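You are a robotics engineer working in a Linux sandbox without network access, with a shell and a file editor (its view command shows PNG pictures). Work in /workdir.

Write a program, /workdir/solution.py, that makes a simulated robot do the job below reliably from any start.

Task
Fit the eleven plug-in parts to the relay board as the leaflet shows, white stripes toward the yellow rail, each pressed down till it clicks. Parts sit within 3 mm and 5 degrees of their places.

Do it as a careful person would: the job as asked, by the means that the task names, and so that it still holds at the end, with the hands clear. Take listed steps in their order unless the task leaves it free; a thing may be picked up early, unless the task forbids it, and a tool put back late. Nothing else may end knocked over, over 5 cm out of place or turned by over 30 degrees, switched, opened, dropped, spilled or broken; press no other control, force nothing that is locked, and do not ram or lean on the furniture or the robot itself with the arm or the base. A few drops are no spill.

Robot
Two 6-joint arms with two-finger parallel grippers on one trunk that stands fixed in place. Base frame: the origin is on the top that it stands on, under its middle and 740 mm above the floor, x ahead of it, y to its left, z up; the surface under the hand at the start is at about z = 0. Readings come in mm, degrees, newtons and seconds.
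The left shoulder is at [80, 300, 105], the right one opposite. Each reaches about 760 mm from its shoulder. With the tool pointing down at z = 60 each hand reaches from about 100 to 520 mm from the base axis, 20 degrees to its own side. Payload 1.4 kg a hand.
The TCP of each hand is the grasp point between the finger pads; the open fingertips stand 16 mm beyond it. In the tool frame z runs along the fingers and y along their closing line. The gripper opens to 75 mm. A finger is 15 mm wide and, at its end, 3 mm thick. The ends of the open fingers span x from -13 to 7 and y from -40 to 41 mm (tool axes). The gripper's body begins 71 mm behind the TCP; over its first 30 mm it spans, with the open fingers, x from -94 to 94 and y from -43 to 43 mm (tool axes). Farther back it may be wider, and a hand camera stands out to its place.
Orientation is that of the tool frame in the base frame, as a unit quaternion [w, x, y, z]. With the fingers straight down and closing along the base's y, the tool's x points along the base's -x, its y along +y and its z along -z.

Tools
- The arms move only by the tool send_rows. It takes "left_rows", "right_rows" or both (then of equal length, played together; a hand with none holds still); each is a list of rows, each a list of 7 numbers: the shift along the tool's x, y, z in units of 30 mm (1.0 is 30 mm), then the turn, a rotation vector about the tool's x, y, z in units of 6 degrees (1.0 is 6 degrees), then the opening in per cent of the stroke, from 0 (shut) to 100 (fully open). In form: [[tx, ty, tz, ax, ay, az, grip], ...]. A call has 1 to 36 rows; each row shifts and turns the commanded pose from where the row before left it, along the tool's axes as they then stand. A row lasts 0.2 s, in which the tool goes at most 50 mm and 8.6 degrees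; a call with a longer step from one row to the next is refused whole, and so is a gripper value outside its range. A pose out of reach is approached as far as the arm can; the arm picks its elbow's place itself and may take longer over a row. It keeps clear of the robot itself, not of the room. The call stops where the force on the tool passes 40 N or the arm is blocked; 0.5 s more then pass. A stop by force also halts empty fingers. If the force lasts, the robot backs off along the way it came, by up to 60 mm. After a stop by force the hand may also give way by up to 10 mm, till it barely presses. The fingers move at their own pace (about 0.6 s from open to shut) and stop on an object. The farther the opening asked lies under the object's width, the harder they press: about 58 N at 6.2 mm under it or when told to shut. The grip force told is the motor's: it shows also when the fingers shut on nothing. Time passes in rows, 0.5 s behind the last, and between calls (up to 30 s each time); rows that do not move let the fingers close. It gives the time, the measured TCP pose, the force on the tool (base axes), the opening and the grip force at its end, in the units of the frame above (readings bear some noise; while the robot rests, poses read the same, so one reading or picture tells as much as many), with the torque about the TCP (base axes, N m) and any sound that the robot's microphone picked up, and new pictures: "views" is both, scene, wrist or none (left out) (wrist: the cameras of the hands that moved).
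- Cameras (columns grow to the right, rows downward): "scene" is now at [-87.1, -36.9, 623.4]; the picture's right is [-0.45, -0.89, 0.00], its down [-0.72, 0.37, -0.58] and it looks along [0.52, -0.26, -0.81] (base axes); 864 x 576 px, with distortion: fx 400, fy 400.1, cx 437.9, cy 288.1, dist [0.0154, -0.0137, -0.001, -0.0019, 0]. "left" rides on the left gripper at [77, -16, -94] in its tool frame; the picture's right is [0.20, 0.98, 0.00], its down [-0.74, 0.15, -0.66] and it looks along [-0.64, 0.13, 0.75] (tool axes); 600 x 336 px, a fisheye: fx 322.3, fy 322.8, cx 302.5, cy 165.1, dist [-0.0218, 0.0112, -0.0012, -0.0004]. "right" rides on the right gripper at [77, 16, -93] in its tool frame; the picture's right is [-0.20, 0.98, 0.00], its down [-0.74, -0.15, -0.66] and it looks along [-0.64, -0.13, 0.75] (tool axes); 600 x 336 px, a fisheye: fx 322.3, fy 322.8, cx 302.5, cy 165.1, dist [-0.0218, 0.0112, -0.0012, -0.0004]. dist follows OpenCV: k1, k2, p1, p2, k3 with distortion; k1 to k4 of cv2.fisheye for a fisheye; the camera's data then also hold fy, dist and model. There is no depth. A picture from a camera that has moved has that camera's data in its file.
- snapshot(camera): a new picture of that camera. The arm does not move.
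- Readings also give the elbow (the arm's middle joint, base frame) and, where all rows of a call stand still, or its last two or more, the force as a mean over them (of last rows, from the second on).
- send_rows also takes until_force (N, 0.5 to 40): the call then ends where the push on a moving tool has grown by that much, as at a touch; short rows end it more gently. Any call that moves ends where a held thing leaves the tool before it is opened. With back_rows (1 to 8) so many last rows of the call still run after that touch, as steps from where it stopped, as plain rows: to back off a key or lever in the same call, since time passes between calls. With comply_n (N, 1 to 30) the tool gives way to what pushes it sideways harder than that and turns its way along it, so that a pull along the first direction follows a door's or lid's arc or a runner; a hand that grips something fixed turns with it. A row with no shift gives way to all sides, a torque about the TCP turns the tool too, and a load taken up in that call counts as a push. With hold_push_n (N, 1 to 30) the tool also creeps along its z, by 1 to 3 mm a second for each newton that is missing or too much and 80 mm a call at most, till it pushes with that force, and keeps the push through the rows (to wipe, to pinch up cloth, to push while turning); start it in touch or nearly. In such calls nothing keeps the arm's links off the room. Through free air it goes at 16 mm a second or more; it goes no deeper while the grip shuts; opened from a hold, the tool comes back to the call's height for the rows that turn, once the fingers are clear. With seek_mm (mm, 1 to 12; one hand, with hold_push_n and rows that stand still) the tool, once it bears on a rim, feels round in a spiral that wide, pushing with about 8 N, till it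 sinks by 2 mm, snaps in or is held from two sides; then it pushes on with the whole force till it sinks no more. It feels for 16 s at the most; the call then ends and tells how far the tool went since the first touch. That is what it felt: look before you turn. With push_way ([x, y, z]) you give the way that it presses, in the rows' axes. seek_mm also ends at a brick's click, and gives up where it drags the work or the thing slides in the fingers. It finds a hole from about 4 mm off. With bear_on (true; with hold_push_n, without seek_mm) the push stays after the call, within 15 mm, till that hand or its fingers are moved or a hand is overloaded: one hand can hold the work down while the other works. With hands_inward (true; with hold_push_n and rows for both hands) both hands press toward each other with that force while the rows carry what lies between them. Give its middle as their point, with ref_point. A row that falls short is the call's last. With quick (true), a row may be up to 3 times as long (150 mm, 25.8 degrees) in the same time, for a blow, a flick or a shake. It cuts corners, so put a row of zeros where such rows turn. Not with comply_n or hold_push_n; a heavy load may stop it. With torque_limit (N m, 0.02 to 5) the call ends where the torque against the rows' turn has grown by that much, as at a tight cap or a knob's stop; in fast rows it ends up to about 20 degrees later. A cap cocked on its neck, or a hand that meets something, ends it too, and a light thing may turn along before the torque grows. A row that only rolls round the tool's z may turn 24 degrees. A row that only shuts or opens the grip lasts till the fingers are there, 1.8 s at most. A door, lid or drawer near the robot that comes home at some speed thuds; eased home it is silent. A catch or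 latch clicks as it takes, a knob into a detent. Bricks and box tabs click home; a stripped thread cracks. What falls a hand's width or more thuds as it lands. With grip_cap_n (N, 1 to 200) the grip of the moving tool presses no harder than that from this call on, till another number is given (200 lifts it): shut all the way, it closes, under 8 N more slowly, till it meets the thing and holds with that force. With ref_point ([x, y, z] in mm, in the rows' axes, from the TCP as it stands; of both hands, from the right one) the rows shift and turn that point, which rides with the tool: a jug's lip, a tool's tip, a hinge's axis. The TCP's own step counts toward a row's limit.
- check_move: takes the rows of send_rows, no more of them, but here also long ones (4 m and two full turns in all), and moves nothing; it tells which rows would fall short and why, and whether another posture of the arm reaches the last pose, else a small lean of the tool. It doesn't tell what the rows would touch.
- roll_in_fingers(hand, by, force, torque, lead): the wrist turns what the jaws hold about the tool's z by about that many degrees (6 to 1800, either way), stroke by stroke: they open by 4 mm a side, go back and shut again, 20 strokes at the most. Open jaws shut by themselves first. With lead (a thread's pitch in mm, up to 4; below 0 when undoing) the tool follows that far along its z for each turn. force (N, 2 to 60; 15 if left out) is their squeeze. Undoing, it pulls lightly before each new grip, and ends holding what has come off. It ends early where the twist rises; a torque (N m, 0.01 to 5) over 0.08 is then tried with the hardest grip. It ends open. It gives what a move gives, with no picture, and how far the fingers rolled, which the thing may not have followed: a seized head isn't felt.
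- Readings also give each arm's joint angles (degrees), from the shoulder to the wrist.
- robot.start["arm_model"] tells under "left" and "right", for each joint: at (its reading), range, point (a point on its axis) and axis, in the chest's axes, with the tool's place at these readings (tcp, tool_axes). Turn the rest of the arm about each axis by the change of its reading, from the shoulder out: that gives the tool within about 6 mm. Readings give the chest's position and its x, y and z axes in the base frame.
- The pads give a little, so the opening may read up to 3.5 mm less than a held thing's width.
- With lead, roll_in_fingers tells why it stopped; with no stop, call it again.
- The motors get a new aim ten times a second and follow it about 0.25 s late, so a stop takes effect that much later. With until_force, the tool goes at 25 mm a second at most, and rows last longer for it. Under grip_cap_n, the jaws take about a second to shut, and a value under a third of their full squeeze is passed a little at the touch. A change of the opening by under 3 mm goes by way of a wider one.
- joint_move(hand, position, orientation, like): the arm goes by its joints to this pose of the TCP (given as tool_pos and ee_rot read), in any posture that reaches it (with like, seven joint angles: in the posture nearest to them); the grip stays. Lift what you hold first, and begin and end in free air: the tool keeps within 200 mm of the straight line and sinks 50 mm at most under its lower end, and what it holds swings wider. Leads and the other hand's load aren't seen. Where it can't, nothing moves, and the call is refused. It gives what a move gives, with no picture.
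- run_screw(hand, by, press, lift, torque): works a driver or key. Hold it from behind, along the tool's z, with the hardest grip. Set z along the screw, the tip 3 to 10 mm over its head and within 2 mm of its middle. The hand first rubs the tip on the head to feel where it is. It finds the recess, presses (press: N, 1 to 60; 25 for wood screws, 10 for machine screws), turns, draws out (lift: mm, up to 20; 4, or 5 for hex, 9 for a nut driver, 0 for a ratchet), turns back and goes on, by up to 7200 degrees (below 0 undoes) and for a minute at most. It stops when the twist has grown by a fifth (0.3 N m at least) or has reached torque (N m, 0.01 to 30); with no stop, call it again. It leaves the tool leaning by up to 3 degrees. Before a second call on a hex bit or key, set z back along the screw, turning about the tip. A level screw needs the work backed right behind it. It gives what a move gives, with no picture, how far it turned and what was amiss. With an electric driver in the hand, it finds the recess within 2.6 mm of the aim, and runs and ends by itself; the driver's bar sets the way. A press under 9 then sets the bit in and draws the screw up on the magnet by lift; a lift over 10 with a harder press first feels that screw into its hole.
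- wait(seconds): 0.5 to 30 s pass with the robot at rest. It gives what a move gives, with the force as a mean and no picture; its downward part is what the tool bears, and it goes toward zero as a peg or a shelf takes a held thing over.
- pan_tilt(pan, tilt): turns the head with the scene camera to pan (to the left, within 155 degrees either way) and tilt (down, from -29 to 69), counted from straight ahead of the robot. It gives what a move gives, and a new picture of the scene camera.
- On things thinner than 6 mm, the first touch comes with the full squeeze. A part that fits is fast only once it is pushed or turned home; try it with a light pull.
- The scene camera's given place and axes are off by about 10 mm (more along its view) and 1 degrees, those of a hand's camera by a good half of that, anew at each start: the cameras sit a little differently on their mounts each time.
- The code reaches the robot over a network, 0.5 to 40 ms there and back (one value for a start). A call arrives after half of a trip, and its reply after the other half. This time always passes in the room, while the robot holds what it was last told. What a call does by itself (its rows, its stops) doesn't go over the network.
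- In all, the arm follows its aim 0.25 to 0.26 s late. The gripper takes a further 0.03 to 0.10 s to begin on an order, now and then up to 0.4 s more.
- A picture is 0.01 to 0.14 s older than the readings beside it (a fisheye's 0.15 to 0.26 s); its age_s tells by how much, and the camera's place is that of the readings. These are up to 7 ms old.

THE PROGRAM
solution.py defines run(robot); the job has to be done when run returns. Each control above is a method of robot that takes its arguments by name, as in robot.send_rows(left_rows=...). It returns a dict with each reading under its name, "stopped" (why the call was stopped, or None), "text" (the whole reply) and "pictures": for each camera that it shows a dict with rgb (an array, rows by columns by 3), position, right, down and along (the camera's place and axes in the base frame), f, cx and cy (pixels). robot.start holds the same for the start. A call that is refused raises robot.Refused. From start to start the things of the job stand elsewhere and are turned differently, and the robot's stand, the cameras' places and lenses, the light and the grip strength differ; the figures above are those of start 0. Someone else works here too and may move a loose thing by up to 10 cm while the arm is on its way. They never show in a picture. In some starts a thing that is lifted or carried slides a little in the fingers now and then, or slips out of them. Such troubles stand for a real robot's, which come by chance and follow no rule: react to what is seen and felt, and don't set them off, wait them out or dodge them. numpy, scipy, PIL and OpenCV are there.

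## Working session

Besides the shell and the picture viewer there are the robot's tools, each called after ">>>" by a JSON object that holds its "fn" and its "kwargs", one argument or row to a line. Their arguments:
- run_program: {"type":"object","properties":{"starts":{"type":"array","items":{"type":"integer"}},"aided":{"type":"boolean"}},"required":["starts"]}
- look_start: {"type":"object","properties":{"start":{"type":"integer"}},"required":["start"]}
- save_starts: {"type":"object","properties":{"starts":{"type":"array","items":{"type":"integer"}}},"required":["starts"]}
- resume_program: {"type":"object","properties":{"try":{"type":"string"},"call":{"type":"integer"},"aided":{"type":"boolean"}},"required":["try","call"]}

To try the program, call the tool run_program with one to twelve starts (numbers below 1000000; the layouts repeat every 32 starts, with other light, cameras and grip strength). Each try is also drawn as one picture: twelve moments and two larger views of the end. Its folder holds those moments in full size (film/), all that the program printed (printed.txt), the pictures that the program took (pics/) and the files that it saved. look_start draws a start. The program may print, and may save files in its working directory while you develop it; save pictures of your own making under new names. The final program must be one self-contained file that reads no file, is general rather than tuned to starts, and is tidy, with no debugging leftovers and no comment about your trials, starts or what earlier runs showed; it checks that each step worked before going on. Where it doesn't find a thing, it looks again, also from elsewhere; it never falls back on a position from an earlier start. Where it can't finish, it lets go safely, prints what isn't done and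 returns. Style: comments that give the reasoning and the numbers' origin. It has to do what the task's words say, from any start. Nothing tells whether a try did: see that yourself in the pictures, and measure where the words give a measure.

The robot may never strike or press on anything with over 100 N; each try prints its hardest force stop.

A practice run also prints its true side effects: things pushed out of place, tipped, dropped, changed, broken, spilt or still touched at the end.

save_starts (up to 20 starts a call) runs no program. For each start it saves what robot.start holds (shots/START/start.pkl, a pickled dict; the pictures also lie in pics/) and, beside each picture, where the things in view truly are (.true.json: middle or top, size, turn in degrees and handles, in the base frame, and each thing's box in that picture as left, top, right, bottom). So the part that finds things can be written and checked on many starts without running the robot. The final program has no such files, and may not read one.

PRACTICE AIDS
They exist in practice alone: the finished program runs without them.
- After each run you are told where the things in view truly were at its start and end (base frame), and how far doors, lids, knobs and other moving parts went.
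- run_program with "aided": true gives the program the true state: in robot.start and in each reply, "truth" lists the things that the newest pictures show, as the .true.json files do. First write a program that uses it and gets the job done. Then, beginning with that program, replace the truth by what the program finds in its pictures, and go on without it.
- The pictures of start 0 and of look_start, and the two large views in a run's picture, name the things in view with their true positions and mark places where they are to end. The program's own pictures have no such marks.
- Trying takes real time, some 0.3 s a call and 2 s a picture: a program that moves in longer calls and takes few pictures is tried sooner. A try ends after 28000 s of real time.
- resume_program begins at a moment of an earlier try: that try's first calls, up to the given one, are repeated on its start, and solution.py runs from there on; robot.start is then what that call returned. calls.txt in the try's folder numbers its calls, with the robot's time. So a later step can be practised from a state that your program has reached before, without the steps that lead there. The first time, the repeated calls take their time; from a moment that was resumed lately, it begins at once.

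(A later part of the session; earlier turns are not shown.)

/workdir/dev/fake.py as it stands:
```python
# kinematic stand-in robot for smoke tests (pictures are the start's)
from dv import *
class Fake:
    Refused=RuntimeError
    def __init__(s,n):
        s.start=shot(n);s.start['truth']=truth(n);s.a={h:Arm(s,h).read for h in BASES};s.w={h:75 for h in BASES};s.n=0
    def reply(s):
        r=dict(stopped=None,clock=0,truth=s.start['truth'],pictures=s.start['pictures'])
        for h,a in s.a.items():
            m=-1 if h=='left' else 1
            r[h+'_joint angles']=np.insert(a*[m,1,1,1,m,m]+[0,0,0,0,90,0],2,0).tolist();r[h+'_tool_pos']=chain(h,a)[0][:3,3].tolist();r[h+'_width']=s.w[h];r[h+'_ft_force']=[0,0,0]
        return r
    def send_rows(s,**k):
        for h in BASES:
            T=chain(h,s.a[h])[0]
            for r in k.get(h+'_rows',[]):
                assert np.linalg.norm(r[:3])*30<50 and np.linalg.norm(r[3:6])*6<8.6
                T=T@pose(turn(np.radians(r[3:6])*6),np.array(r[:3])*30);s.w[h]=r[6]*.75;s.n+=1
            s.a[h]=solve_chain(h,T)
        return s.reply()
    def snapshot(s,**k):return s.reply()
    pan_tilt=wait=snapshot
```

```bash
cd /workdir; cat src/64* src/54* src/52*
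```

```text
# ------------------------------------------------------------- keeping track of the parts

class Inventory(Cell):
    """Finds the loose parts, and keeps what is known of them up to date."""

    def on_bench(self, points):
        """Whether points are in front of the wall, near the board, and within an arm's length."""
        x, y, _ = np.moveaxis(apply(inverse(self.board.pose), points), -1, 0)
        reach = np.min([np.linalg.norm(points - arm.base, axis=-1) for arm in self.arms.values()], 0)
        return (np.abs(x) < 620) & (y > -400) & (y < self.wall - 20) & (reach > 60) & (reach < 830)

    def unhidden(self, picture, point, without=()):
        """Whether a part at this point would show well."""
        if not in_good_view(picture, point, 25 if picture.fisheye else 15):
            return False
        distance, ray = np.linalg.norm(point - picture.eye), unit(point - picture.eye)
        fan = unit(point + 12 * np.vstack([axes_along(ray).T, -axes_along(ray).T]) - picture.eye)
        if (cast(picture.fingers, picture.eye, fan)[1] >= 0).any():
            return False
        line = point - ray * np.arange(20, distance - 100, 15)[:, None]
        arms = [arm for arm in self.arms.values() if arm.hand != picture.camera]
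        return (cast(self.bodies(without), picture.eye, ray[None])[0][0] > distance - 15
                and all(block.distance(line).min(initial=99) > 20
                        for arm in arms for block in arm_blocks(arm, arm.posture)))

    def notice(self, picture, held=(), sure=None):
        """Bring the spots and the parts (but for one that is `sure`) up to date where this
        picture shows the bench."""
        if picture.fisheye:
            for thing in (*self.kitting, self.leaflet):
                self.refit(picture, thing)
        for part in list(self.parts):
            if part is not sure and self.unhidden(picture, part.middle, [part]):
                rings = picture.project(part.middle + np.array([5, 10, 15])[:, None, None] * SIGHT_LINES[::6])
                if loose_likeness(picture.sample(picture.rgb, rings), part.kind.colour).mean() < 0.05:
                    self.parts.remove(part)
        found = [spot for spot in coloured_patches(picture, [*self.bodies(), *held], self.ground)
                 if self.on_bench(spot.middle)]
        # A known part's edge may show beside its model, the more so from far away.
        found = [spot for spot in found if not any(
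            part.kind.colour == spot.colour and np.linalg.norm(part.middle - spot.middle) < (16 if picture.fisheye else 35)
            for part in (*self.parts, *self.fitted.values()))]
        self.spots = [old for old in self.spots if not self.unhidden(picture, old.middle) and not any(
            new.colour == old.colour and np.linalg.norm(new.middle - old.middle) < 45 for new in found)]
        for spot in sorted(found, key=lambda spot: -spot.area):
            # A stripe can cut a part's patch in two.
            if not any(other.colour == spot.colour and np.linalg.norm(other.middle - spot.middle) < 26
                       for other in self.spots):
                self.spots.append(spot)

    def refit(self, picture, thing):
        """Set a kitting block or the leaflet right, as far as a hand's picture shows its edges."""
        if thing.block().distance(picture.eye) > 300:
            return
        if thing.shape is KITTING_BLOCK:
            self.seek_block(picture, thing, 110)
        reaches = (20, 14, 10, 6, 3, 2) if thing.doubt > 4 else (8, 5, 3, 2)
        fit = Fit([picture], thing.shape, thing.pose, thing.prior(thing.doubt, 0.3 * thing.doubt, 1, 0.3),
                  reaches, self.bodies([thing]))
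        if fit.share > 0.4 and fit.matched > 15:
            thing.pose = pose(about_z(heading_of(fit.pose[:, 0])), fit.pose[:3, 3] * [1, 1, 0])
            thing.doubt = max(0.5 * thing.doubt, 1.5 if thing.shape is KITTING_BLOCK else 4)

    def seek_block(self, picture, block, reach):
        """Move a kitting block to where the picture clearly suits it better. Gives the score
        there: 1.5 if all of the block shows."""
        place, yaw = block.pose[:2, 3], heading_of(block.pose[:, 0])
        here = lay_template(picture, BLOCK_PATTERN, place - 9, place + 9, [yaw], 3)[0].max()
        frame, score = find_pattern(picture, BLOCK_PATTERN, place, reach, yaw + np.arange(-90, 90, 7.5))
        if score > max(here + (0.1 if block.doubt > 4 else 0.4), 0.55):
            block.pose, block.doubt = frame, 10
        return score

    def look_round(self):
        """Draw the arms back and look over the whole bench with the head. Gives the kitting
        blocks that did not show well."""
        for arm in self.arms.values():
            if not arm.parked:
                self.park(arm)
        pictures = [self.overlook(apply(self.board.pose, (x, -60, 0))) for x in (0, -300, 300)]
        self.find_fixtures(pictures[0])
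        unclear = []
        for side, picture in zip((-1, 1), pictures[1:]):
            self.survey.place(picture)
            beside = self.board.pose @ pose(position=(300 * side, 0, 0))
            known = [block for block in self.kitting if np.linalg.norm(block.middle - beside[:3, 3]) < 300]
            block = known[0] if known else Thing("kitting block", KITTING_BLOCK, beside, doubt=10)
            score = self.seek_block(picture, block, 200)
            if score > 0.4 and not known:
                self.kitting.append(block)
            if 0.4 < score < 1.35 and block.doubt > 4:
                unclear.append(block)
        self.clear_now = np.any([picture.bare for picture in pictures], 0)
        for picture in pictures:
            self.notice(picture)
        return unclear

    def look_down(self, arm, point):
        """Take note of what a hand's camera sees round a point, from as steeply as it can."""
        postures, toward, merit = self.viewpoints(arm, point + 12 * UP, (220, 280), 0.2)
        for choice in np.argsort(-150 * toward[:, 2] - merit)[:5]:
            if self.can_go(arm, postures[choice], STROKE):
                self.go(arm, postures[choice], STROKE)
                picture = self.snap(arm)
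                self.notice(picture)
                return picture
        return None

    def nearest_arm(self, point):
        """The right arm, which has the board, takes all that it reaches as well as the left."""
        return min(self.arms.values(), key=lambda arm: np.linalg.norm(point - arm.base)
                   + (0 if arm is self.fitter else 90))

    @property
    def fitter(self):
        return min(self.arms.values(), key=lambda arm: np.linalg.norm(self.board.middle - arm.base))

    def inspect(self, spot, arm=None):
        """Look at a spot from two sides or more, till it is clear what lies there, and how."""
        arm, point = arm or self.nearest_arm(spot.middle), spot.middle
        kinds = [kind for kind in KINDS.values() if kind.colour == spot.colour]
        pictures, tried, best = [], np.empty((0, 3)), None
        for _ in range(6):
            postures, toward, merit = self.viewpoints(arm, point, (150, 185, 230), 0.25)
            if not len(postures):
                break
            novelty = np.linalg.norm(toward[:, None] - tried, axis=2).min(1, initial=2)
            merit += 70 * np.minimum(novelty, 1.1) - 60 * np.abs(toward[:, 2] - (0.75 if pictures else 0.95))
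            if best and best.kind.striped and best.stripe < 25:
                merit += 80 * toward @ best.pose[:3, 2]
            order = np.argsort(0.1 * np.abs(postures - arm.posture).max(1) - merit)[:8]
            choice = next((index for index in order if self.can_go(arm, postures[index], STROKE)), None)
            if choice is None:
                break
            tried = np.vstack([tried, toward[choice]])
            self.go(arm, postures[choice], STROKE)
            picture = self.snap(arm)
            self.notice(picture)
            near = [other.middle for other in self.spots
                    if other.colour == spot.colour and np.linalg.norm(other.middle - point) < 125]
            if near:
                seen_at = min(near, key=lambda middle: np.linalg.norm(middle - point))
                if np.linalg.norm(seen_at - point) > 30:
                    # It is not where it was, so the earlier pictures no longer hold.
                    pictures, tried, best = [], tried[:0], None
                point = point if best else seen_at
            elif len(tried) > 1 and not (best and best.filled > 0.5):
                break
            if not in_good_view(picture, point, 35):
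                continue
            pictures = pictures[-2:] + [picture]
            guesses = locate(kinds, pictures, point, self.bodies(), self.ground)
            best = guesses[0] if guesses else None
            if best and best.filled > 0.5:
                point = best.middle
            if best and len(pictures) > 1 and is_clear(guesses, len(tried)):
                return self.enter(best, pictures)
        self.seen_unclearly = not len(tried) or bool(best and best.filled > 0.5)
        self.forget_spots(spot.colour, point)
        return None

    def forget_spots(self, colour, point):
        self.spots = [spot for spot in self.spots
                      if spot.colour != colour or np.linalg.norm(spot.middle - point) > 28]

    def enter(self, guess, pictures):
        """Take a part into the list. It also serves the survey as a landmark."""
        part = Thing(guess.kind, guess.kind.shape, guess.start if guess.resting else guess.pose, guess.resting, 1.0)
        part.pose = guess.pose
        for picture in pictures:
            fit = Fit([picture], part.shape, part.pose, stiffness(3, 2), (6, 4, 3, 2, 2), self.bodies())
            if fit.share > 0.5:
                self.survey.add(picture, fit, part)
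        self.survey.solve(pictures)
        self.parts.append(part)
        self.forget_spots(guess.kind.colour, part.middle)
        self.notice(pictures[-1])
        return part


def is_clear(guesses, looks):
    """Whether the best guess fits well, shows its stripe, and has no rival. After more looks
    less is asked, as a part in a corner never shows whole."""
    best, patience = guesses[0], 0.06 * max(looks - 2, 0)

    def differs(guess):
        angle = angle_of(inverse(best.pose) @ guess.pose)
        if not best.kind.striped:
            angle = min(angle, angle_of(about_z(180) @ (inverse(best.pose) @ guess.pose)[:3, :3]))
        return guess.kind is not best.kind or angle > 20

    rival = max([guess.merit for guess in guesses if differs(guess)], default=0)
    return (best.filled > 0.72 - patience and best.fit.share > 0.5 - patience
            and rival < (0.94 + patience / 3) * best.merit
            and (best.stripe > 25 or not best.kind.striped or looks > 3))

# ------------------------------------------------------------------------ spotting parts

PART_COLOURS = ("black", "purple", "red", "yellow", "blue", "orange", "green")


class Spot:
    """A patch of a part's colour that has not yet been looked at closely."""

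    def __init__(self, colour, point, area):
        self.colour, self.middle, self.area = colour, point, area

    def block(self):
        return Block(pose(position=self.middle * [1, 1, 0]), (0, 0, -50), (0, 0, 20), 26)


def in_good_view(picture, point, margin):
    """Whether a point is seen steeply and closely enough to tell what lies there."""
    offset = point - picture.eye
    return (picture.shows(picture.project(point), margin) and unit(offset)[2] < -0.45
            and offset @ picture.pose[:3, 2] > 0 and np.linalg.norm(offset) < (380 if picture.fisheye else 1400))


def coloured_patches(picture, bodies, ground):
    """Spots that have a part's size and colour and that none of the known bodies explains."""
    columns, rows = np.meshgrid(*(np.arange(1, size, 3) for size in picture.size))
    rays = picture.rays(np.dstack([columns, rows])).reshape(-1, 3)
    _, body, material, _ = (a.reshape(*rows.shape, -1) for a in cast([*bodies, *picture.fingers], picture.eye, rays))
    smooth = cv2.GaussianBlur(picture.rgb, (0, 0), 0.7)
    brush = np.ones((5, 5) if picture.fisheye else (3, 3))

    def widened(mask):
        mask = cv2.dilate(mask.astype(np.uint8), brush)
        return cv2.resize(mask, tuple(picture.size), interpolation=cv2.INTER_NEAREST) > 0

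    calm = np.maximum(np.maximum(likeness(smooth, "bench"), likeness(smooth, "pink")), widened(body >= 0))
    spots = []
    for colour in PART_COLOURS:
        # The leaflet shows parts of every colour.
        alike = [MATERIAL[name] for name in ("paper", "finger", *LOOKS_LIKE.get(colour, (colour,)))]
        mask = ((likeness(smooth, colour) > 0.5) & ~widened(np.isin(material, alike))).astype(np.uint8)
        mask = cv2.morphologyEx(cv2.morphologyEx(mask, cv2.MORPH_CLOSE, brush), cv2.MORPH_OPEN, brush)
        _, labels, stats, middles = cv2.connectedComponentsWithStats(mask)
        depths = cv2.distanceTransform(mask, cv2.DIST_L2, 3)
        for label in np.flatnonzero(stats[1:, 4] > 20) + 1:
            point = picture.on_level(middles[label], 12 + ground(picture.on_level(middles[label], 12)))
            scale = np.linalg.norm(point - picture.eye) / picture.focal[0]
            area, patch = stats[label, 4] * scale ** 2, labels == label
            if not (in_good_view(picture, point, 12) and 80 < area < 2600 and stats[label, 2:4].max() * scale < 90):
                continue
            thickness = depths[patch].max() * scale
            around = calm[cv2.dilate(patch.astype(np.uint8), np.ones((11, 11))) > mask].mean()
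            # Shadows and the robot are dark too, but thinner or lighter (over 50) than the
            # buzzer, or they run out of the picture.
            inside = picture.shows(np.array([stats[label, :2], stats[label, :2] + stats[label, 2:4]]), 2).all()
            if (thickness > 7.5 and around > 0.55 and np.median(smooth[patch, 1]) < 50 and inside
                    if colour == "black" else thickness > 3.5 and around > 0.2):
                spots.append(Spot(colour, point, area))
    return spots

# ------------------------------------------------------------------- a part's full pose

class Crop:
    """The piece of a picture round a point, as a camera aimed at that point would show it. It
    scores poses of a part by how well each pixel that the part would cover suits its material."""

    HALF, PITCH = 80, 0.6      # pixels, and mm a pixel at the point's distance

    def __init__(self, picture, point, colour, bodies=()):
        self.picture, self.eye = picture, picture.eye
        self.distance = np.linalg.norm(point - self.eye)
        self.axes, self.focal = axes_along(unit(point - self.eye)), self.distance / self.PITCH
        steps = np.arange(-self.HALF, self.HALF + 1.0)
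        self.rays = unit(np.stack(np.meshgrid(steps, steps, self.focal), -1)[:, :, 0]) @ self.axes.T
        pixels = picture.project(self.eye + self.rays)
        rgb = picture.sample(picture.rgb, pixels)
        # Nothing can be told where a known body is in front, or behind in the part's own colour.
        few = self.rays[::2, ::2]
        bodies = [*picture.fingers, *bodies]
        depth, body, material, _ = (a.reshape(*few.shape[:2], -1) for a in cast(bodies, self.eye, few.reshape(-1, 3)))
        alike = np.isin(material, [MATERIAL[name] for name in LOOKS_LIKE.get(colour, (colour,))])
        hidden = (depth < self.distance - 15) | ((body >= 0) & (body < len(picture.fingers)) & (depth < self.distance + 15))

        def widened(mask, by=5):
            return cv2.dilate(cv2.resize(mask.astype(np.float32), rgb.shape[:2]), np.ones((by, by)))

        on_block = widened(material == MATERIAL["pink"], 25)
        own, bench, pink = loose_likeness(rgb, colour, on_block), likeness(rgb, "bench"), likeness(rgb, "pink")
        white = likeness(rgb, "white") * (1 - own)
        alike, shown = widened(alike), picture.shows(pixels, 1)
        doubtful = np.maximum(widened(hidden) * (1 - own * (1 - alike)), 0)
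        self.own = own * (1 - alike) * shown
        ground = np.maximum(bench, 0.7 * pink * on_block) * (1 - own)
        other = np.clip(1 - own - ground - white, 0, 1)
        maps = np.zeros((len(MATERIAL), *own.shape), np.float32)
        maps[MATERIAL[colour]] = self.own + 0.15 * own * alike - ground - 0.9 * white - 0.4 * other
        maps[MATERIAL["white"]] = 2.5 * white - 1.5 * own - ground - 0.2 * other
        maps[MATERIAL["metal"]] = 0.8 * (white + other) - 0.5 * own - 0.6 * ground
        maps[MATERIAL["pins"]] = 0.5 * (white + other) + 0.4 * own - 0.2 * ground
        maps[MATERIAL["hole"]] = 2.5 * ramp(-rgb[..., 1], -60, -40) * (1 - 0.6 * own) - 0.3 * own - ground - white
        maps *= shown * (1 - doubtful)
        maps[:, [0, -1]] = maps[:, :, [0, -1]] = -0.5
        self.maps, self.white = maps, white * (1 - doubtful) * shown
        self.telling = shown * (1 - doubtful) * (1 - 0.85 * alike)

    def seeds(self):
        """Rays to the thickest patches of the part's colour, the most central first."""
        thick = cv2.GaussianBlur(self.own, (0, 0), 8 / self.PITCH)
        rows, columns = np.nonzero((thick == cv2.dilate(thick, np.ones((21, 21)))) & (thick > 0.12))
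        order = np.argsort(np.hypot(rows - self.HALF, columns - self.HALF))
        return self.rays[rows[order], columns[order]]

    def scores(self, kind, rotations, middles, count):
        """Scores of many poses, from `count` points of the nearest aspect; mm2 that suit."""
        points, materials, areas = kind.aspects
        offsets = middles - self.eye
        aspect = (np.einsum("nji,nj->ni", rotations, offsets) @ SIGHT_LINES.T).argmax(1)
        to_camera = (np.swapaxes(rotations, 1, 2) @ self.axes).astype(np.float32)
        local = points[aspect, :count] @ to_camera + (offsets @ self.axes).astype(np.float32)[:, None]
        pixels = (local[..., :2] * (self.focal / local[..., 2:]) + (self.HALF + 0.5)).astype(np.int32)
        np.clip(pixels, 0, 2 * self.HALF, out=pixels)
        values = self.maps[materials[aspect, :count], pixels[..., 1], pixels[..., 0]]
        return values.mean(1) * areas[aspect] * self.distance ** 2 / (offsets ** 2).sum(1)

    def likeliest(self, kind, frame, shifts, axis, angles, pivot):
        """The best of the poses that a frame takes by these shifts and turns about an axis."""
        turned = np.array([twisted(frame, np.r_[0, 0, 0, np.radians(angle) * axis], pivot) for angle in angles])
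        rotations = np.repeat(turned[:, :3, :3], len(shifts), 0)
        middles = ((turned @ [*kind.shape.middle, 1])[:, None, :3] + shifts).reshape(-1, 3)
        best = self.scores(kind, rotations, middles, 400).argmax()
        return pose(rotations[best], middles[best] - rotations[best] @ kind.shape.middle)

    def score(self, kind, frame):
        """The exact score of one pose, the best that it could be, and the stripe's area seen."""
        _, body, material, _ = cast([(kind.shape, frame)], self.eye, self.rays.reshape(-1, 3))
        covered = np.flatnonzero(body == 0)
        values = self.maps.reshape(len(MATERIAL), -1)[material[covered], covered]
        on_stripe = covered[material[covered] == MATERIAL["white"]]
        sums = values.sum(), self.telling.ravel()[covered].sum(), self.white.ravel()[on_stripe].sum()
        return np.array(sums) * self.PITCH ** 2


# What else in the models has a part's colour.
LOOKS_LIKE = {"black": ("black", "finger", "hole"), "green": ("green", "pcb", "header"),
              "yellow": ("yellow", "rail")}


def first_guesses(kind, crop, ray, ground):
    """All attitudes in steps of 15 degrees, each resting where the ray meets the part's middle."""
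    spins = np.array([about_z(angle) for angle in range(0, 360, 15)])
    aimed = np.array([axes_along(line).T for line in SIGHT_LINES[::2]])
    flat = (spins[:, None] @ kind.lying).reshape(-1, 3, 3)
    rotations = np.vstack([flat, (axes_along(ray) @ spins[:, None] @ aimed).reshape(-1, 3, 3)])
    heights = -(rotations[:, 2] @ (kind.shape.hull - kind.shape.middle).T).min(1)
    level = ground(crop.eye + ray * (12 - crop.eye[2]) / min(ray[2], -0.1))
    reach = (heights + level - crop.eye[2]) / min(ray[2], -0.1)
    return rotations, crop.eye + ray * reach[:, None]


def climb(rate, rotations, middles, stages, rng):
    """Keep the best poses and let each try random small changes. A stage is (poses kept, tries
    of each, points scored, spread in mm, spread in degrees)."""
    for keep, tries, count, shift, angle in stages:
        best = np.argsort(-rate(rotations, middles, count))
        if keep < 100:
            best = distinct(rotations, middles, best, keep)
        rotations, middles = rotations[best[:keep]], middles[best[:keep]]
        for _ in range(3):
            changes = rng.normal(size=(len(middles), tries, 6)) * rng.uniform(0.2, 1.3, (len(middles), tries, 1))
            changes[:, 0] = 0
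            changes[:, 1::3, 3:] = 0
            changes[:, 2::3, 3:5] = 0
            turns = Rotation.from_rotvec(np.radians(angle) * changes[..., 3:].reshape(-1, 3)).as_matrix()
            tried = (turns @ np.repeat(rotations, tries, 0), (middles[:, None] + shift * changes[..., :3]).reshape(-1, 3))
            best = rate(*tried, count).reshape(-1, tries).argmax(1) + tries * np.arange(len(middles))
            rotations, middles = tried[0][best], tried[1][best]
    rates = rate(rotations, middles, 400)
    best = distinct(rotations, middles, np.argsort(-rates), len(rates))
    return rotations[best], middles[best], rates[best]


def distinct(rotations, middles, order, most):
    """The first poses in this order that differ from all before them by 20 degrees or 6 mm."""
    kept = []
    while len(order) and len(kept) < most:
        kept.append(order[0])
        cosines = ((rotations[order] * rotations[kept[-1]]).sum((1, 2)) - 1) / 2
        order = order[(cosines < 0.94) | (np.linalg.norm(middles[order] - middles[kept[-1]], axis=1) > 6)]
    return np.array(kept)


def laid_flat(kind, frame, ground):
    """The nearest pose in which the part lies flat, if the given one is close to it."""
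    up = frame[2, :3]
    lying = max(kind.lying, key=lambda rotation: rotation[2] @ up)
    axes = turn_between(frame[:3, :3] @ lying[2], UP) @ frame[:3, :3]
    middle = apply(frame, kind.shape.middle)
    flat = pose(axes, middle - axes @ kind.shape.middle)
    corners = apply(flat, kind.shape.hull)
    feet = corners[corners[:, 2] < corners[:, 2].min() + 1]
    drop = ground(feet).min() - corners[:, 2].min()
    return shifted(flat, drop * UP) if lying[2] @ up > np.cos(np.radians(12)) and abs(drop) < 8 else None


class Guess:
    """A pose of a part that has been fitted to the edges in some crops, and its merit."""

    def __init__(self, kind, frame, resting, crops, bodies, prior=None):
        self.kind, self.resting, self.start = kind, resting, frame
        if prior is None:
            prior = stiffness([4, 4, 1], [0.7, 0.7, 8]) if resting else stiffness(4, 6)
        self.fit = Fit([crop.picture for crop in crops], kind.shape, frame, prior, (5, 4, 3, 2, 2), bodies)
        self.pose, self.middle = self.fit.pose, apply(self.fit.pose, kind.shape.middle)
        area, most, self.stripe = sum(crop.score(kind, self.pose) for crop in crops)
        self.filled = min(area / max(most, 100), 1)
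        self.merit = (area + most * 0.3 * self.fit.share) / len(crops) * (1.02 if resting else 1)


def locate(kinds, pictures, point, bodies, ground):
    """Guesses, best first, at the part that the pictures show near a point. `ground` gives the
    height of what it may rest on; `bodies` are the known things around it."""
    crops = [Crop(picture, point, kinds[0].colour, bodies) for picture in pictures]
    lead = max(crops, key=lambda crop: crop.own.sum())
    rng, found = np.random.default_rng(0), []
    for kind in kinds:
        def rate(rotations, middles, count, kind=kind):
            corners = (kind.shape.hull - kind.shape.middle) @ np.swapaxes(rotations, 1, 2) + middles[:, None]
            hovering = np.abs((corners[..., 2] - ground(corners)).min(1))
            suits = sum(crop.scores(kind, rotations, middles, count) for crop in crops) / len(crops)
            return suits - 6 * np.clip(hovering - 1.5, 0, 15)

        for ray in lead.seeds()[:1]:
            stages = [(400, 5, 64, 2.5, 5), (60, 10, 160, 1.5, 5), (14, 18, 400, 1.0, 3), (10, 18, 400, 0.5, 2)]
            found += [(merit, kind, pose(rotation, middle - rotation @ kind.shape.middle)) for rotation, middle, merit
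                      in zip(*climb(rate, *first_guesses(kind, lead, ray, ground), stages, rng))]
    found.sort(key=lambda entry: -entry[0])
    guesses = []
    for merit, kind, frame in found[:6]:
        if merit > max(0.85 * found[0][0], 30):
            flat = laid_flat(kind, frame, ground)
            guesses.append(Guess(kind, frame, False, crops, bodies))
            if flat is not None:
                guesses.append(Guess(kind, flat, True, crops, bodies))
    return sorted(guesses, key=lambda guess: -guess.merit)
```

```bash
cd /workdir; cat src/46* src/70* src/74*; cat dev/rec.py dev/ed.py dev/build.py dev/smoke.py
```

```text
# ------------------------------------------------------------------- keeping clear

def finger_spheres(opening):
    """Rows of x, y, z, radius in the tool frame that fill both fingers."""
    sections = np.array(FINGER_SECTIONS[::-1])
    spheres = []
    for z in (FINGERTIP - 1.5, 10, 5, -1, -8, -16, -26, -37, -50, -62):
        back, front, inner, outer = (np.interp(z, sections[:, 0], c) for c in sections.T[1:])
        radius = (outer - inner) / 2
        count = max(3, int((front - back) / (2 * radius + 1)) + 1)
        spheres += [(x, side * (opening + inner + outer) / 2, z, radius) for side in (-1, 1)
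                    for x in np.linspace(back + radius, front - radius, count)]
    return np.array(spheres)


def palm_spheres(hand):
    """The gripper's rail plate and motor, and the camera on its rod."""
    side = -1 if hand == "left" else 1
    plate = [(x, y, -79, 10) for x in np.linspace(-84, -4, 5) for y in np.linspace(-35, 35, 5)]
    motor = [(-44, 0, z, 36) for z in (-112, -140, -168)] + [(-84, 0, -100, 18)]
    rod = [(-20 + 100 * s, side * 18 * s, -125 + 12 * s, 8) for s in np.linspace(0.2, 0.9, 5)]
    return np.array(plate + motor + rod + [(88, side * 18, -107, 19)], float)


# The rail plate's far edge, where it is felt to touch a surface when the hand leans that way.
HEEL = np.array([(-92, y, -69, 10) for y in np.linspace(-38, 38, 5)])


def shape_spheres(shape, frame):
    """Points on a part's edges, to stand for it while it is carried."""
    ticks = [np.linspace(a, b, 5) for a, b in zip(shape.low, shape.high)]
    grid = np.array(list(itertools.product(*ticks)))
    rim = grid[((grid == shape.low) | (grid == shape.high)).sum(1) >= 2]
    nearest = np.linalg.norm(rim[:, None] - shape.corners, axis=2).argmin(1)
    points = np.where(shape.distance(rim)[:, None] < 0.5, rim, shape.corners[nearest])
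    points = np.unique(apply(frame, points).round(2), axis=0)
    return np.c_[points, np.zeros(len(points))]


def link_spheres(joints):
    """Centres and radii of spheres along the upper arm, the forearm and the wrist."""
    shares = np.array([0.3, 0.5, 0.7, 0.85, 1])[:, None]
    centres = [joints[..., i:i + 1, :] * (1 - shares) + joints[..., i + 1:i + 2, :] * shares
               for i in (1, 2)] + [joints[..., 4:5, :]]
    return np.concatenate(centres, -2), np.array([38] * 4 + [50] + [42] * 5 + [45.0])


class Block:
    """An obstacle: a box, swollen by a radius and by the doubt about its place."""

    def __init__(self, frame, low, high, swell=0.0):
        self.axes, self.swell = frame[:3, :3], swell
        self.middle = apply(frame, (np.array(low) + high) / 2)
        self.half = (np.array(high) - low) / 2

    def distance(self, points):
        beyond = np.abs((points - self.middle) @ self.axes) - self.half
        outside = np.sqrt((np.maximum(beyond, 0) ** 2).sum(-1))
        return outside + np.minimum(beyond.max(-1), 0) - self.swell


def post(x, y, radius, top):
    return Block(pose(position=(x, y, 0)), (0, 0, -100), (0, 0, top - radius), radius)


def rod(start, end, radius):
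    line = np.subtract(end, start)
    return Block(pose(axes_along(unit(line)), start), (0, 0, 0), (0, 0, np.linalg.norm(line)), radius)


def gaps(blocks, centres, radii, most):
    """The gap between each row of spheres and each block; gaps over `most` read as `most`."""
    result = np.full((len(centres), len(blocks)), float(most))
    if len(centres):
        middles = centres.mean(1)
        reach = (np.linalg.norm(centres - middles[:, None], axis=2) + radii).max() + most
        for column, block in enumerate(blocks):
            near = np.flatnonzero(block.distance(middles) < reach)
            if len(near):
                result[near, column] = np.minimum((block.distance(centres[near]) - radii).min(1), most)
    return result


def carried(tools, spheres):
    return spheres[:, :3] @ np.swapaxes(tools[..., :3, :3], -1, -2) + tools[..., None, :3, 3]


def base_blocks(hand):
    """An arm's base plate and column, as thick as the robot takes them to be."""
    return [Block(pose(position=BASES[hand]), (-17, -92, 0), (17, 92, 51), 17), post(*BASES[hand][:2], 55, 158)]


@functools.cache
def rest_of_robot(hand):
    """The neck, which slants back to the head, and the other arm as it is parked."""
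    other = next(name for name in BASES if name != hand)
    joints = chain(other, PARKED[other])[1]
    return [post(-5, 0, 57, 112), rod((0, 0, 96), (-178, 0, 600), 26), *base_blocks(other),
            rod(joints[1], joints[2], 62), rod(joints[2], joints[3], 62)]


def own_gaps(arm, postures, opening):
    """How far the arm is from where the robot stops it short of itself. The robot reckons by its
    readings, and with thick sizes; these are from check_move, and good to about 10 mm."""
    tools, joints, _ = chain(arm.hand, arm.readings_for(postures))
    fingers, palm = finger_spheres(opening)[::3], palm_spheres(arm.hand)
    spheres = np.vstack([fingers, palm])
    thickness = np.r_[np.full(len(fingers), 47), np.where(palm[:, 2] > -80, 56, 34)]
    centres, upper = carried(tools, spheres), (joints[:, 2] - joints[:, 1])[:, None]
    offsets = centres - joints[:, None, 1]
    share = np.clip((offsets * upper).sum(-1, keepdims=True) / UPPER_ARM ** 2, 0, 1)
    plate, column = (block.distance(centres) for block in base_blocks(arm.hand))
    folded = np.min([np.linalg.norm(offsets - share * upper, axis=-1) - thickness, plate,
                     column + 12 * (thickness == 47)], 0) - spheres[:, 3]
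    links, radii = link_spheres(joints)
    result = np.min([folded.min(1), gaps(rest_of_robot(arm.hand), links, radii, 40).min(1),
                     gaps(rest_of_robot(arm.hand), centres, spheres[:, 3] + 6 * (thickness == 56), 40).min(1)], 0)
    # Where the robot has refused a posture, the sizes were off by that much round about it.
    for refused, error in arm.refusals:
        result -= error * np.exp(-(((postures - refused) / 25) ** 2).sum(1))
    return result


def flat_top(height):
    return Block(np.eye(4), (-3000, -3000, -500), (3000, 3000, height))


class Room:
    """What one arm has to keep clear of."""

    # The fingertips may come close to things, as they are where the camera is most exact; the
    # rest of the hand and the arm keep this much more distance. Gaps over FAR do not matter.
    PALM_MARGIN, ARM_MARGIN, FAR = 3.0, 10.0, 40.0

    def __init__(self, arm, blocks):
        self.arm, self.blocks = arm, blocks
        self.palm = np.vstack([HEEL, palm_spheres(arm.hand)])

    def gaps(self, postures, opening, load=None, most=FAR):
        """For each posture, the gap to each block; `load` are the spheres of a carried part."""
        tools, joints, _ = self.arm.chain(postures)
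        fingers = finger_spheres(opening) if load is None else np.vstack([finger_spheres(opening), load])
        groups = [(carried(tools, fingers), fingers[:, 3]),
                  (carried(tools, self.palm), self.palm[:, 3] + self.PALM_MARGIN)]
        links, radii = link_spheres(joints)
        groups += [(links[:, part], radii[part] + self.ARM_MARGIN) for part in (slice(5), slice(5, None))]
        return np.min([gaps(self.blocks, *group, most) for group in groups], 0)

    def clearance(self, postures, opening, load=None, most=FAR):
        """The smallest gap in each posture; negative also where the robot would refuse it."""
        result = self.gaps(postures, opening, load, most).min(1, initial=most)
        return np.where(own_gaps(self.arm, postures, opening) > 2, result, -1) if len(postures) else result

    def route(self, start, goal, opening, load=None, margin=10.0):
        """Postures to swing through from start to goal, or None. A way costs its length, and
        more where it is close to things. Near its ends it may be as tight as the ends are."""
        stations = [start, goal]
        for end in (start, goal):
            drawn_back = np.r_[end[0], -15, 100, 55, 0, end[5]]
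            stations += [end + [swing, -lift, 0, 0, 0, 0] for swing, lift in ((0, 5), (0, 12), (0, 25), (-9, 6), (9, 6))]
            stations += [end + [0, -12, 14, 0, 0, 0], end + [0, 0, -15, -10, 0, 0],
                         (end + drawn_back) / 2 - [0, 8, 0, 0, 0, 0], drawn_back, drawn_back * [1, 1, 1, 1, 1, 0]]
        stations = np.array(stations)
        lengths = np.linalg.norm((stations[:, None] - stations) * [1, 1, 1, 0.5, 0.5, 0.3], axis=2) + 4

        def all_gaps(postures):
            return np.c_[self.gaps(postures, opening, load), own_gaps(self.arm, postures, opening) - 5]

        at_ends, tcps = all_gaps(stations[:2]), self.arm.chain(stations[:2])[0][:, :3, 3]

        @functools.cache
        def cost(i, j):
            postures = np.linspace(stations[i], stations[j], int(lengths[i, j] / 2) + 2)
            found = all_gaps(postures)
            gone = np.linalg.norm(self.arm.chain(postures)[0][:, None, :3, 3] - tcps, axis=2)
            if (found < np.minimum((at_ends - 2.5 + 0.1 * gone[..., None]).min(1), margin)).any():
                return np.inf
            return lengths[i, j] * (1 + 4 * (((1 - found / self.FAR) ** 2).max(1)).mean())

        # A leg is first queued at its length alone, and looked at only when its turn comes.
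        queue, done = [(0.0, 0.0, True, [0])], set()
        while queue:
            _, spent, priced, way = heapq.heappop(queue)
            here = way[-1]
            if here in done:
                continue
            if not priced:
                spent += cost(*way[-2:])
                if spent < np.inf:
                    heapq.heappush(queue, (spent + lengths[here, 1] - 4, spent, True, way))
            elif here == 1:
                return list(stations[way[1:]])
            else:
                done.add(here)
                for station in set(range(len(stations))) - done:
                    if station == 1 or self.arm.spare(stations[station]) > 2:
                        hope = spent + lengths[here, station] + lengths[station, 1] - 4
                        heapq.heappush(queue, (hope, spent, False, way + [station]))
        return None

# ---------------------------------------------------------------------- choosing a grasp

# How far the fingers lean from a part's upright, about their closing line.
LEANS = np.r_[np.arange(-180, -60, 15), np.arange(-60, 61, 5), np.arange(75, 180, 15)]


def sides_of(kind):
    """The pairs of faces that the fingers can close on: heading of the faces, their middle, the
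    width across them, their length, and their lowest and highest z."""
    solids = [points for material, points in kind.shape.solids if material == kind.colour]
    body = solids[0] if kind.striped else np.vstack(solids)
    (wide, deep, _), heights = np.ptp(body, axis=0), (body[:, 2].min(), body[:, 2].max())
    sides = [(heading, np.zeros(3), *((wide, deep) if heading % 180 else (deep, wide)), heights)
             for heading in (0, 90, 180, 270)]
    if kind.name == "buzzer":
        # Its can is round: the pads meet it along a line, from any side.
        can = solids[1]
        sides += [(heading, can.mean(0) * [1, 1, 0], np.ptp(can[:, 0]), 8, (heights[1], can[:, 2].max()))
                  for heading in range(0, 360, 30)]
    return sides


class Grasps:
    """All grasps on a kind of part: the tool's poses in the part's frame, the widths held, and
    costs that rise as the pads get less to hold. `seating` ones stay above a socket's rim."""

    def __init__(self, kind):
        rim = next(seat_of(name, kind)[1] for step in STEPS for name in step if step[name] == kind.name)
        entries = [entry for side in sides_of(kind) for lean in LEANS.tolist() for entry in self.on_side(side, lean, rim)]
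        self.frames, self.widths, self.costs, self.seating = (np.array(column) for column in zip(*entries))

    @staticmethod
    def on_side(side, lean, rim):
        """For one lean, the best place of the fingertips under each set of limits."""
        heading, middle, width, length, (bottom, top) = side
        on_can = middle.any()
        if on_can and (abs(lean) > 50 or lean % 10):
            return
        axes = about_y(lean) @ np.diag([-1.0, 1, -1])
        face, tips = (np.array(list(itertools.product(np.arange(-half, half + 0.1, step), [0], heights)))
                      for half, step, heights in ((length / 2 - 0.5, 1.0, np.arange(bottom + 0.5, top, 1.0)),
                                                  (length / 2 // 1 + 3, 1.0, np.arange(bottom - 2, top, 0.75))))
        x, _, z = np.moveaxis((face - tips[:, None]) @ axes, -1, 0)
        # The pad is 14 mm wide and is counted from 1 to 26 mm behind the fingertip.
        covered = (x > -8) & (x < 6) & (z < -1) & (z > -26)
        area = covered.sum(1)
        merit = np.minimum(area, 240) + 0.1 * area - 14 * np.abs(covered @ face[:, 0]) / np.maximum(area, 1)
        outline = tips[:, None] + np.array([(5.6, 0, 0), (-6.6, 0, 0), (-29.6, 0, -29)]) @ axes.T
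        lowest, farthest = outline[..., 2].min(1), (-np.sign(lean) * outline[..., 0]).max(1)
        above_rim = lowest > max(rim + 1.5, bottom + 1 if on_can else 0)
        standing, lying = lowest > 2, farthest < length / 2 - (0.5 if length < 10 else 2)
        shallow = np.where(covered, z, 0).min(1) > -10
        limits = [above_rim] * (abs(lean) <= 60) + [standing & shallow] * (abs(lean) <= 60 and lean % 10 == 0)
        if abs(lean) >= 30 and not on_can:
            limits += [above_rim & lying] * (abs(lean) <= 60) + [lying] * (lean % 15 == 0)
        for best in {np.argmax(np.where(limit, merit, -999)) for limit in limits}:
            if area[best] >= 36 and merit[best] > 10:
                frame = pose(about_z(heading), middle) @ pose(axes, tips[best] - FINGERTIP * axes[:, 2])
                yield frame, width, 12 / np.sqrt(area[best]), above_rim[best] and abs(lean) <= 60


def hold_costs(room, tools, widths, play, steepest=0.3):
    """For tool poses of any array shape, the cost of holding a part there with the fingers
    `play` mm off each side; infinite where the arm cannot get there or something is in the way."""
    arm = room.arm
    postures = arm.postures_for(tools)
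    spare = arm.spare(postures)
    costs = np.full(spare.shape, np.inf)
    possible = (spare > 3) & (tools[..., 2, 2] < -steepest)
    possible[possible] = (carried(tools[possible], room.palm)[..., 2] - room.palm[:, 3]).min(1) > room.PALM_MARGIN
    widths = np.broadcast_to(widths, spare.shape)
    for width in np.unique(widths[possible]):
        chosen = possible & (widths == width)
        found = room.gaps(postures[chosen], width + 2 * play, most=12)
        own = own_gaps(arm, postures[chosen], width + 2 * play)
        # The last block is the bench, which the fingertips may graze.
        gap = np.minimum(found[:, :-1].min(1), (own - 1) / 3)
        costs[chosen] = np.where((gap > 0.2) & (found[:, -1] > 0.1), 2.5 / (np.maximum(gap, 0) + 1), np.inf)
    # The arm is surer with its joints off their ends and its fingers near upright.
    return costs + 0.08 * np.maximum(15 - spare, 0) + 1.5 * (1 + tools[..., 2, 2])


grasps_on = functools.cache(Grasps)


def way_out(room, tool, opening, load=None, distance=40):
    """The end of the freest straight way from a tool pose, or None. Empty fingers leave a part
    sideways to their closing line; a load goes straight up where the arm can do that."""
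    back, up = -tool[:3, 2], UP if load else unit(UP - tool[:3, 1] * tool[2, 1])
    found = []
    for rank, way in enumerate((up, unit(up + back), back)):
        line = np.array([shifted(tool, step * way) for step in np.linspace(0, distance, 9)])
        postures = room.arm.postures_for(line)
        free = room.clearance(postures, opening, load and load.spheres, most=4)
        if room.arm.spare(postures).min() > 1.5 and free[1:].min() > min(free[0], 1) - 0.5:
            found.append((free[1:].mean() - rank * (1 if load else 0.1), rank, line[-1]))
    return max(found)[2] if found else None


def squared_up(in_tool, grasp):
    """Closing, the pads turn a part's faces square to them and bring it to their middle."""
    across, point = in_tool[:3, :3] @ grasp[:3, 1], apply(in_tool @ grasp, (0, 0, 8))
    return twisted(in_tool, np.r_[0, -point[1], 0, rotvec_of(turn_between(across, [0, 1, 0]))], point)


class Load:
    """A part in a hand: its pose in the tool frame, and the width at which it is held."""

    def __init__(self, kind, in_tool, width):
        self.kind, self.in_tool, self.width = kind, in_tool, width

    @property
    def spheres(self):
        return shape_spheres(self.kind.shape, self.in_tool)

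    def body(self, tool):
        return self.kind.shape, tool @ self.in_tool

# ------------------------------------------------------------------- planning a part's way

class Plan:
    """The cheapest way of a part into its seat, if need be by way of bare places on the bench,
    where it is set down to be taken anew or by the other hand."""

    REGRASP = 3.0       # what one more setting down costs, next to the costs of `hold_costs`
    PLAY = 3.0          # the least room between an open finger and the part

    def __init__(self, cell, kind, seats, without=()):
        self.cell, self.kind, self.seats, self.grasps = cell, kind, seats, grasps_on(kind)
        self.rooms = {arm: cell.room(arm, without, alone=True) for arm in cell.arms.values()}
        self.seating = {arm: np.where(self.grasps.seating, self.holding(arm, seats).min(0), np.inf)
                        for arm in self.rooms}

    def holding(self, arm, frames):
        """Costs of holding the part in each of these poses (rows) by each grasp (columns)."""
        return hold_costs(self.rooms[arm], frames[:, None] @ self.grasps.frames, self.grasps.widths, self.PLAY)

    def stops(self):
        """Poses in which the part can be set down, the cost of going on from each, and for each
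        arm the cost of bringing it there, and on, by each grasp."""
        kind, frames, risks = self.kind, [], []
        # A fuse cannot stand on its blades, and a part on its top gains nothing.
        ways = [way for way in kind.lying[:5] if kind.striped or abs(way[2, 0]) < 0.1 and way[2, 2] < 0.5]
        for place, way, heading in itertools.product(self.cell.bare_places(), ways, range(0, 360, 15)):
            axes = about_z(heading) @ way
            middle, lowest = axes @ kind.shape.middle, (kind.shape.hull @ axes[2]).min()
            frames.append(pose(axes, place - (*middle[:2], lowest)))
            risks.append(self.REGRASP + (way[2, 2] < 0.5))
        frames = np.array(frames).reshape(-1, 4, 4)
        holds = {arm: self.holding(arm, frames) for arm in self.rooms}
        onward = self.seating
        for _ in range(3):
            values = risks + np.min([(holds[arm] + self.grasps.costs + onward[arm]).min(1) for arm in holds], 0)
            onward = {arm: np.minimum(self.seating[arm], (holds[arm] + values[:, None]).min(0, initial=np.inf))
                      for arm in holds}
        return frames, values, onward

    def picks(self, part, penalty):
        """The arms and grasps to take the part with, and their costs, cheapest first."""
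        here = {arm: self.holding(arm, part.pose[None])[0] + self.grasps.costs + penalty(arm) for arm in self.rooms}
        costs = {arm: here[arm] + self.seating[arm] for arm in here}
        # A way by a bare place costs 7 or so at the least; it need not be planned if it cannot win.
        if min(cost.min() for cost in costs.values()) > 7:
            costs = {arm: here[arm] + self.stops[2][arm] for arm in here}
        return sorted(((cost[index], arm, index) for arm, cost in costs.items()
                       for index in np.flatnonzero(cost < np.inf)), key=lambda entry: entry[0])

    def destinations(self, arm, load, may_seat=True):
        """Where a part, held as it is, can go: (is a seat, pose), the best first."""
        def costs(frames):
            return hold_costs(self.rooms[arm], frames @ inverse(load.in_tool), load.width, self.PLAY - 1)

        seating = costs(self.seats) if may_seat else np.full(len(self.seats), np.inf)
        for index in np.argsort(seating):
            if seating[index] < 6:
                yield True, self.seats[index]
        frames, values, _ = self.stops
        staging = costs(frames) + np.minimum(values, 100)
        for index in np.argsort(staging)[:20]:
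            if staging[index] < np.inf:
                yield False, frames[index]
# ---- dev harness
import pickle, time, traceback, builtins, os, io
np.set_printoptions(precision=1,suppress=True,linewidth=200)
def log(*a):
    with open('log.txt','a') as f: builtins.print(*a,file=f)
K57=np.array([1,1,1,57.3,57.3,57.3])
class Rec:
    def __init__(s,robot): s.r=robot;s.start=robot.start;s.Refused=robot.Refused;s.n=0;s.truth=robot.start.get('truth');s.clock=0;s.npic=0;s.verbose=False
    def __getattr__(s,n):
        f=getattr(s.r,n)
        def g(**k):
            r=f(**k);s.n+=1;s.clock=r.get('clock',s.clock)
            with open('calls.pkl','ab') as fh:pickle.dump((s.n,n,k,{q:v for q,v in r.items() if q not in('pictures','truth')}),fh)
            if r.get('truth'):s.truth=r['truth']
            odd={q:v for q,v in r.items() if not q.startswith(('left','right','taken','stopped in','the right tool','the left tool','stops so','chest','head','clock','text','pictures','truth')) and v is not None}
            if odd and odd!={'heard':'snap'} and 'as much as was asked' not in str(odd):log('   !',s.n,{q:str(v)[15:95] if q=='stopped' else v for q,v in odd.items()})
            return r
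        return g
_develop=Cell.develop
def develop(self,data,arm=None):
    p=_develop(self,data,arm);R=self.robot;R.npic+=1;p.no=R.npic;os.makedirs('p',exist_ok=True)
    d=dict(raw=p.raw,camera=p.camera,told=p.told,pose=p.pose,size=p.size,fisheye=p.fisheye,focal=p.focal,centre=p.centre,distortion=p.distortion,width=arm.width if arm else 0,
        tint=self.tints.get(p.camera),truth=R.truth,call=R.n,board=self.board and self.board.pose,by=[f.name for f in traceback.extract_stack()[-5:-1]],
        things=[(t.kind if isinstance(t.kind,str) else t.kind.name,t.pose) for t in (*self.kitting,*self.parts,*self.fitted.values(),*[self.leaflet]*bool(self.leaflet))],**{k:getattr(p,k) for k in('read','causes','tool') if hasattr(p,k)})
    pickle.dump(d,open(f'p/{p.no}.pkl','wb'));return p
Cell.develop=develop
def note(p,*a):
    with open('notes.pkl','ab') as f:pickle.dump((p.no,p.pose,getattr(p,'tool',None),*a),f)
class Pk(pickle.Pickler):
    def persistent_id(s,o):
        if isinstance(o,Rec):return ('robot',)
        if isinstance(o,type) and globals().get(o.__name__) is o:return('g',o.__name__)
        if isinstance(o,Kind):return('kind',o.name)
        if isinstance(o,Shape):
            for n in('BOARD','LEAFLET','KITTING_BLOCK'):
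                if globals()[n] is o:return('g',n)
            for k in KINDS.values():
                if k.shape is o:return('shape',k.name)
def checkpoint(cell,**extra):
    R=cell.robot;Pk(open(f'state{R.n}.pkl','wb')).dump((cell,extra))
def restore(robot,path):
    class U(pickle.Unpickler):
        def persistent_load(s,i):return robot if i[0]=='robot' else globals()[i[1]] if i[0]=='g' else KINDS[i[1]] if i[0]=='kind' else KINDS[i[1]].shape
    return U(open('/workdir/runs/'+path,'rb')).load()
def wrap(cls,name,after):
    old=getattr(cls,name)
    def new(self,*a,**k):
        try:r=old(self,*a,**k)
        except Setback as e:log(' X',self.robot.n,self.robot.npic,name,e,*GS[-1:]);raise
        after(self,r,*a,**k);return r
    setattr(cls,name,new)
def near_truth(self,kind,p):
    ts=[t for t in self.robot.truth or [] if kind.name.split()[-1] in t['name'] and np.linalg.norm(p-t['centre'])<30]
    return min(ts,key=lambda t:np.linalg.norm(p-t['centre'])) if ts else None
FAM=[(335,-300,-90),(335,-200,-90),(449.1,-187.4,-45),(378.3,-187.4,-45),(378.3,-116.7,-45),(378.3,-258.1,-45)]
def gauge(self):
    f=min(FAM,key=lambda f:np.linalg.norm(self.board.pose[:2,3]-f[:2]));return self.board.pose@inverse(pose(about_z(f[2]),(*f[:2],0)))
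def told(self,kind,T):
    T=inverse(gauge(self))@T;m=apply(T,kind.shape.middle);t=near_truth(self,kind,m)
    return f"{kind.name} {m} yaw {heading_of(T[:,0]):.0f} tilt {np.degrees(np.arccos(np.clip(T[2,2],-1,1))):.0f}"+(f" | true {t['name'][:9]} {t['centre']} {t['yaw']} {t['tilt']}" if t else '')
wrap(Cell,'calibrate',lambda s,r,a,n:log('calibrated',a.hand,r,'pic',s.robot.npic,np.round(s.survey.strains[-r:]),s.survey.stands[a.hand]*K57,a.errors[0]))
wrap(Inventory,'inspect',lambda s,r,sp,*a:log('inspect',s.robot.npic,sp.colour,sp.middle,'->',r and told(s,r.kind,r.pose)))
wrap(Hands,'recheck',lambda s,r,p,part:(log('  recheck',p.no,twist_between(part.pose,r,part.middle)*K57,GS[-1],told(s,part.kind,r)),note(p,'part',part.kind.name,r)))
wrap(Hands,'approach',lambda s,r,a,t:r>0 and log('  approach',s.robot.n,'short %.1f'%r,(a.tool-t)[:3,3]))
wrap(Hands,'pick',lambda s,r,a,part,g,w,rough=False:log('  picked',s.robot.n,a.hand,'rough'*rough,'width %.1f of %.1f'%(a.width,w),apply(g,(0,0,16)),g[:3,2]))
wrap(Hands,'drag',lambda s,r,a,part,t,sh:log('  dragged',s.robot.n,a.hand,sh,t[:3,2],t[:3,0],a.read))
wrap(Hands,'put_aside',lambda s,r,a:log('  aside',s.robot.n,s.spots[-1].middle))
wrap(Hands,'set_down',lambda s,r,a,f:log('  set down',s.robot.n))
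wrap(Inventory,'look_round',lambda s,r:log('look round',s.robot.npic,*['%s(%d,%d)'%(q.colour[:3],*q.middle[:2]) for q in s.spots],len(s.kitting),len(r)))
_ph=Job.push_home
def push_home(self,arm,target):
    tr=[];ob=Arm.bear
    def bear(a,T,F,*x,**k):
        r=ob(a,T,F,*x,**k);tr.append('%s%.0f:%.1f'%('o'*(len(F)>1),-F[-1][2],a.tool[2,3]-target[2,3])+('!' if 'snap' in a.reply.get('heard','') else ''));return r
    Arm.bear=bear
    try:r=_ph(self,arm,target)
    finally:Arm.bear=ob
    log('  push',self.robot.n,arm.load.kind.name,r,*tr,'end',twist_between(target,arm.tool,(target@arm.load.in_tool)[:3,3])*K57,'F',arm.force,'z',target[:3,2]);return r
Job.push_home=push_home
_fit=Job.fit
def fit(self,name,kind):
    log('==',name,'call',self.robot.n,'pic',self.robot.npic,'t %.0f cpu %.0f'%(self.robot.clock,time.process_time()));checkpoint(self);_fit(self,name,kind)
Job.fit=fit
def print(*a):log('PRINT',*a)
_run=run
def run(robot):
    try:_run(Rec(robot))
    except Exception:log(traceback.format_exc());builtins.print('CRASH')
    log('== end cpu %.0f'%time.process_time())
_sl=Hands.sight_load
def sight_load(self,p,load):
    b=load.in_tool;r=_sl(self,p,load);log('  load',p.no,r,twist_between(b,load.in_tool,np.array([0,0,8.]))*K57,*GS[-2:]);note(p,'load',load.kind.name,p.tool@load.in_tool);return r
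Hands.sight_load=sight_load
GS=[]
_Gi=Guess.__init__
def Gi(s,*a,**k):
    _Gi(s,*a,**k)
    if len(a)>5:GS.append('%.2f/%.2f/%.0f'%(s.filled,s.fit.share,s.merit))
Guess.__init__=Gi
import re,glob
def rep(f,a,b,n=1):
    p=glob.glob(f'/workdir/src/{f}*.py')[0];s=open(p).read()
    assert s.count(a)>=1,(f,'missing',a[:70])
    assert n==0 or s.count(a)==n,(f,s.count(a),a[:70])
    open(p,'w').write(s.replace(a,b))
def between(f,start,end,b):
    "replace from start up to (not including) end"
    p=glob.glob(f'/workdir/src/{f}*.py')[0];s=open(p).read()
    assert s.count(start)==1,(f,s.count(start),start)
    i=s.index(start);j=len(s) if end is None else s.index(end,i+len(start))
    open(p,'w').write(s[:i]+b+s[j:])
import sys,glob
src=''.join(open(f).read() for f in sorted(glob.glob('/workdir/src/*.py')))
open('/workdir/dev/lib.py','w').write(src)
if len(sys.argv)>1:
    open('/workdir/solution.py','w').write(src+''.join('\n\n'+open('/workdir/dev/'+f).read() for f in sys.argv[1:] if f!='final'))
import sys,runpy;sys.path.insert(0,'/workdir/dev')
from fake import *
Fake.check_move=lambda s,**k:dict(text='')
r=Fake(int(sys.argv[1]));os.makedirs('tmp/smoke',exist_ok=True);os.chdir('tmp/smoke');open('log.txt','w')
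runpy.run_path('/workdir/solution.py')['run'](r);print(open('log.txt').read()[-3000:])
```

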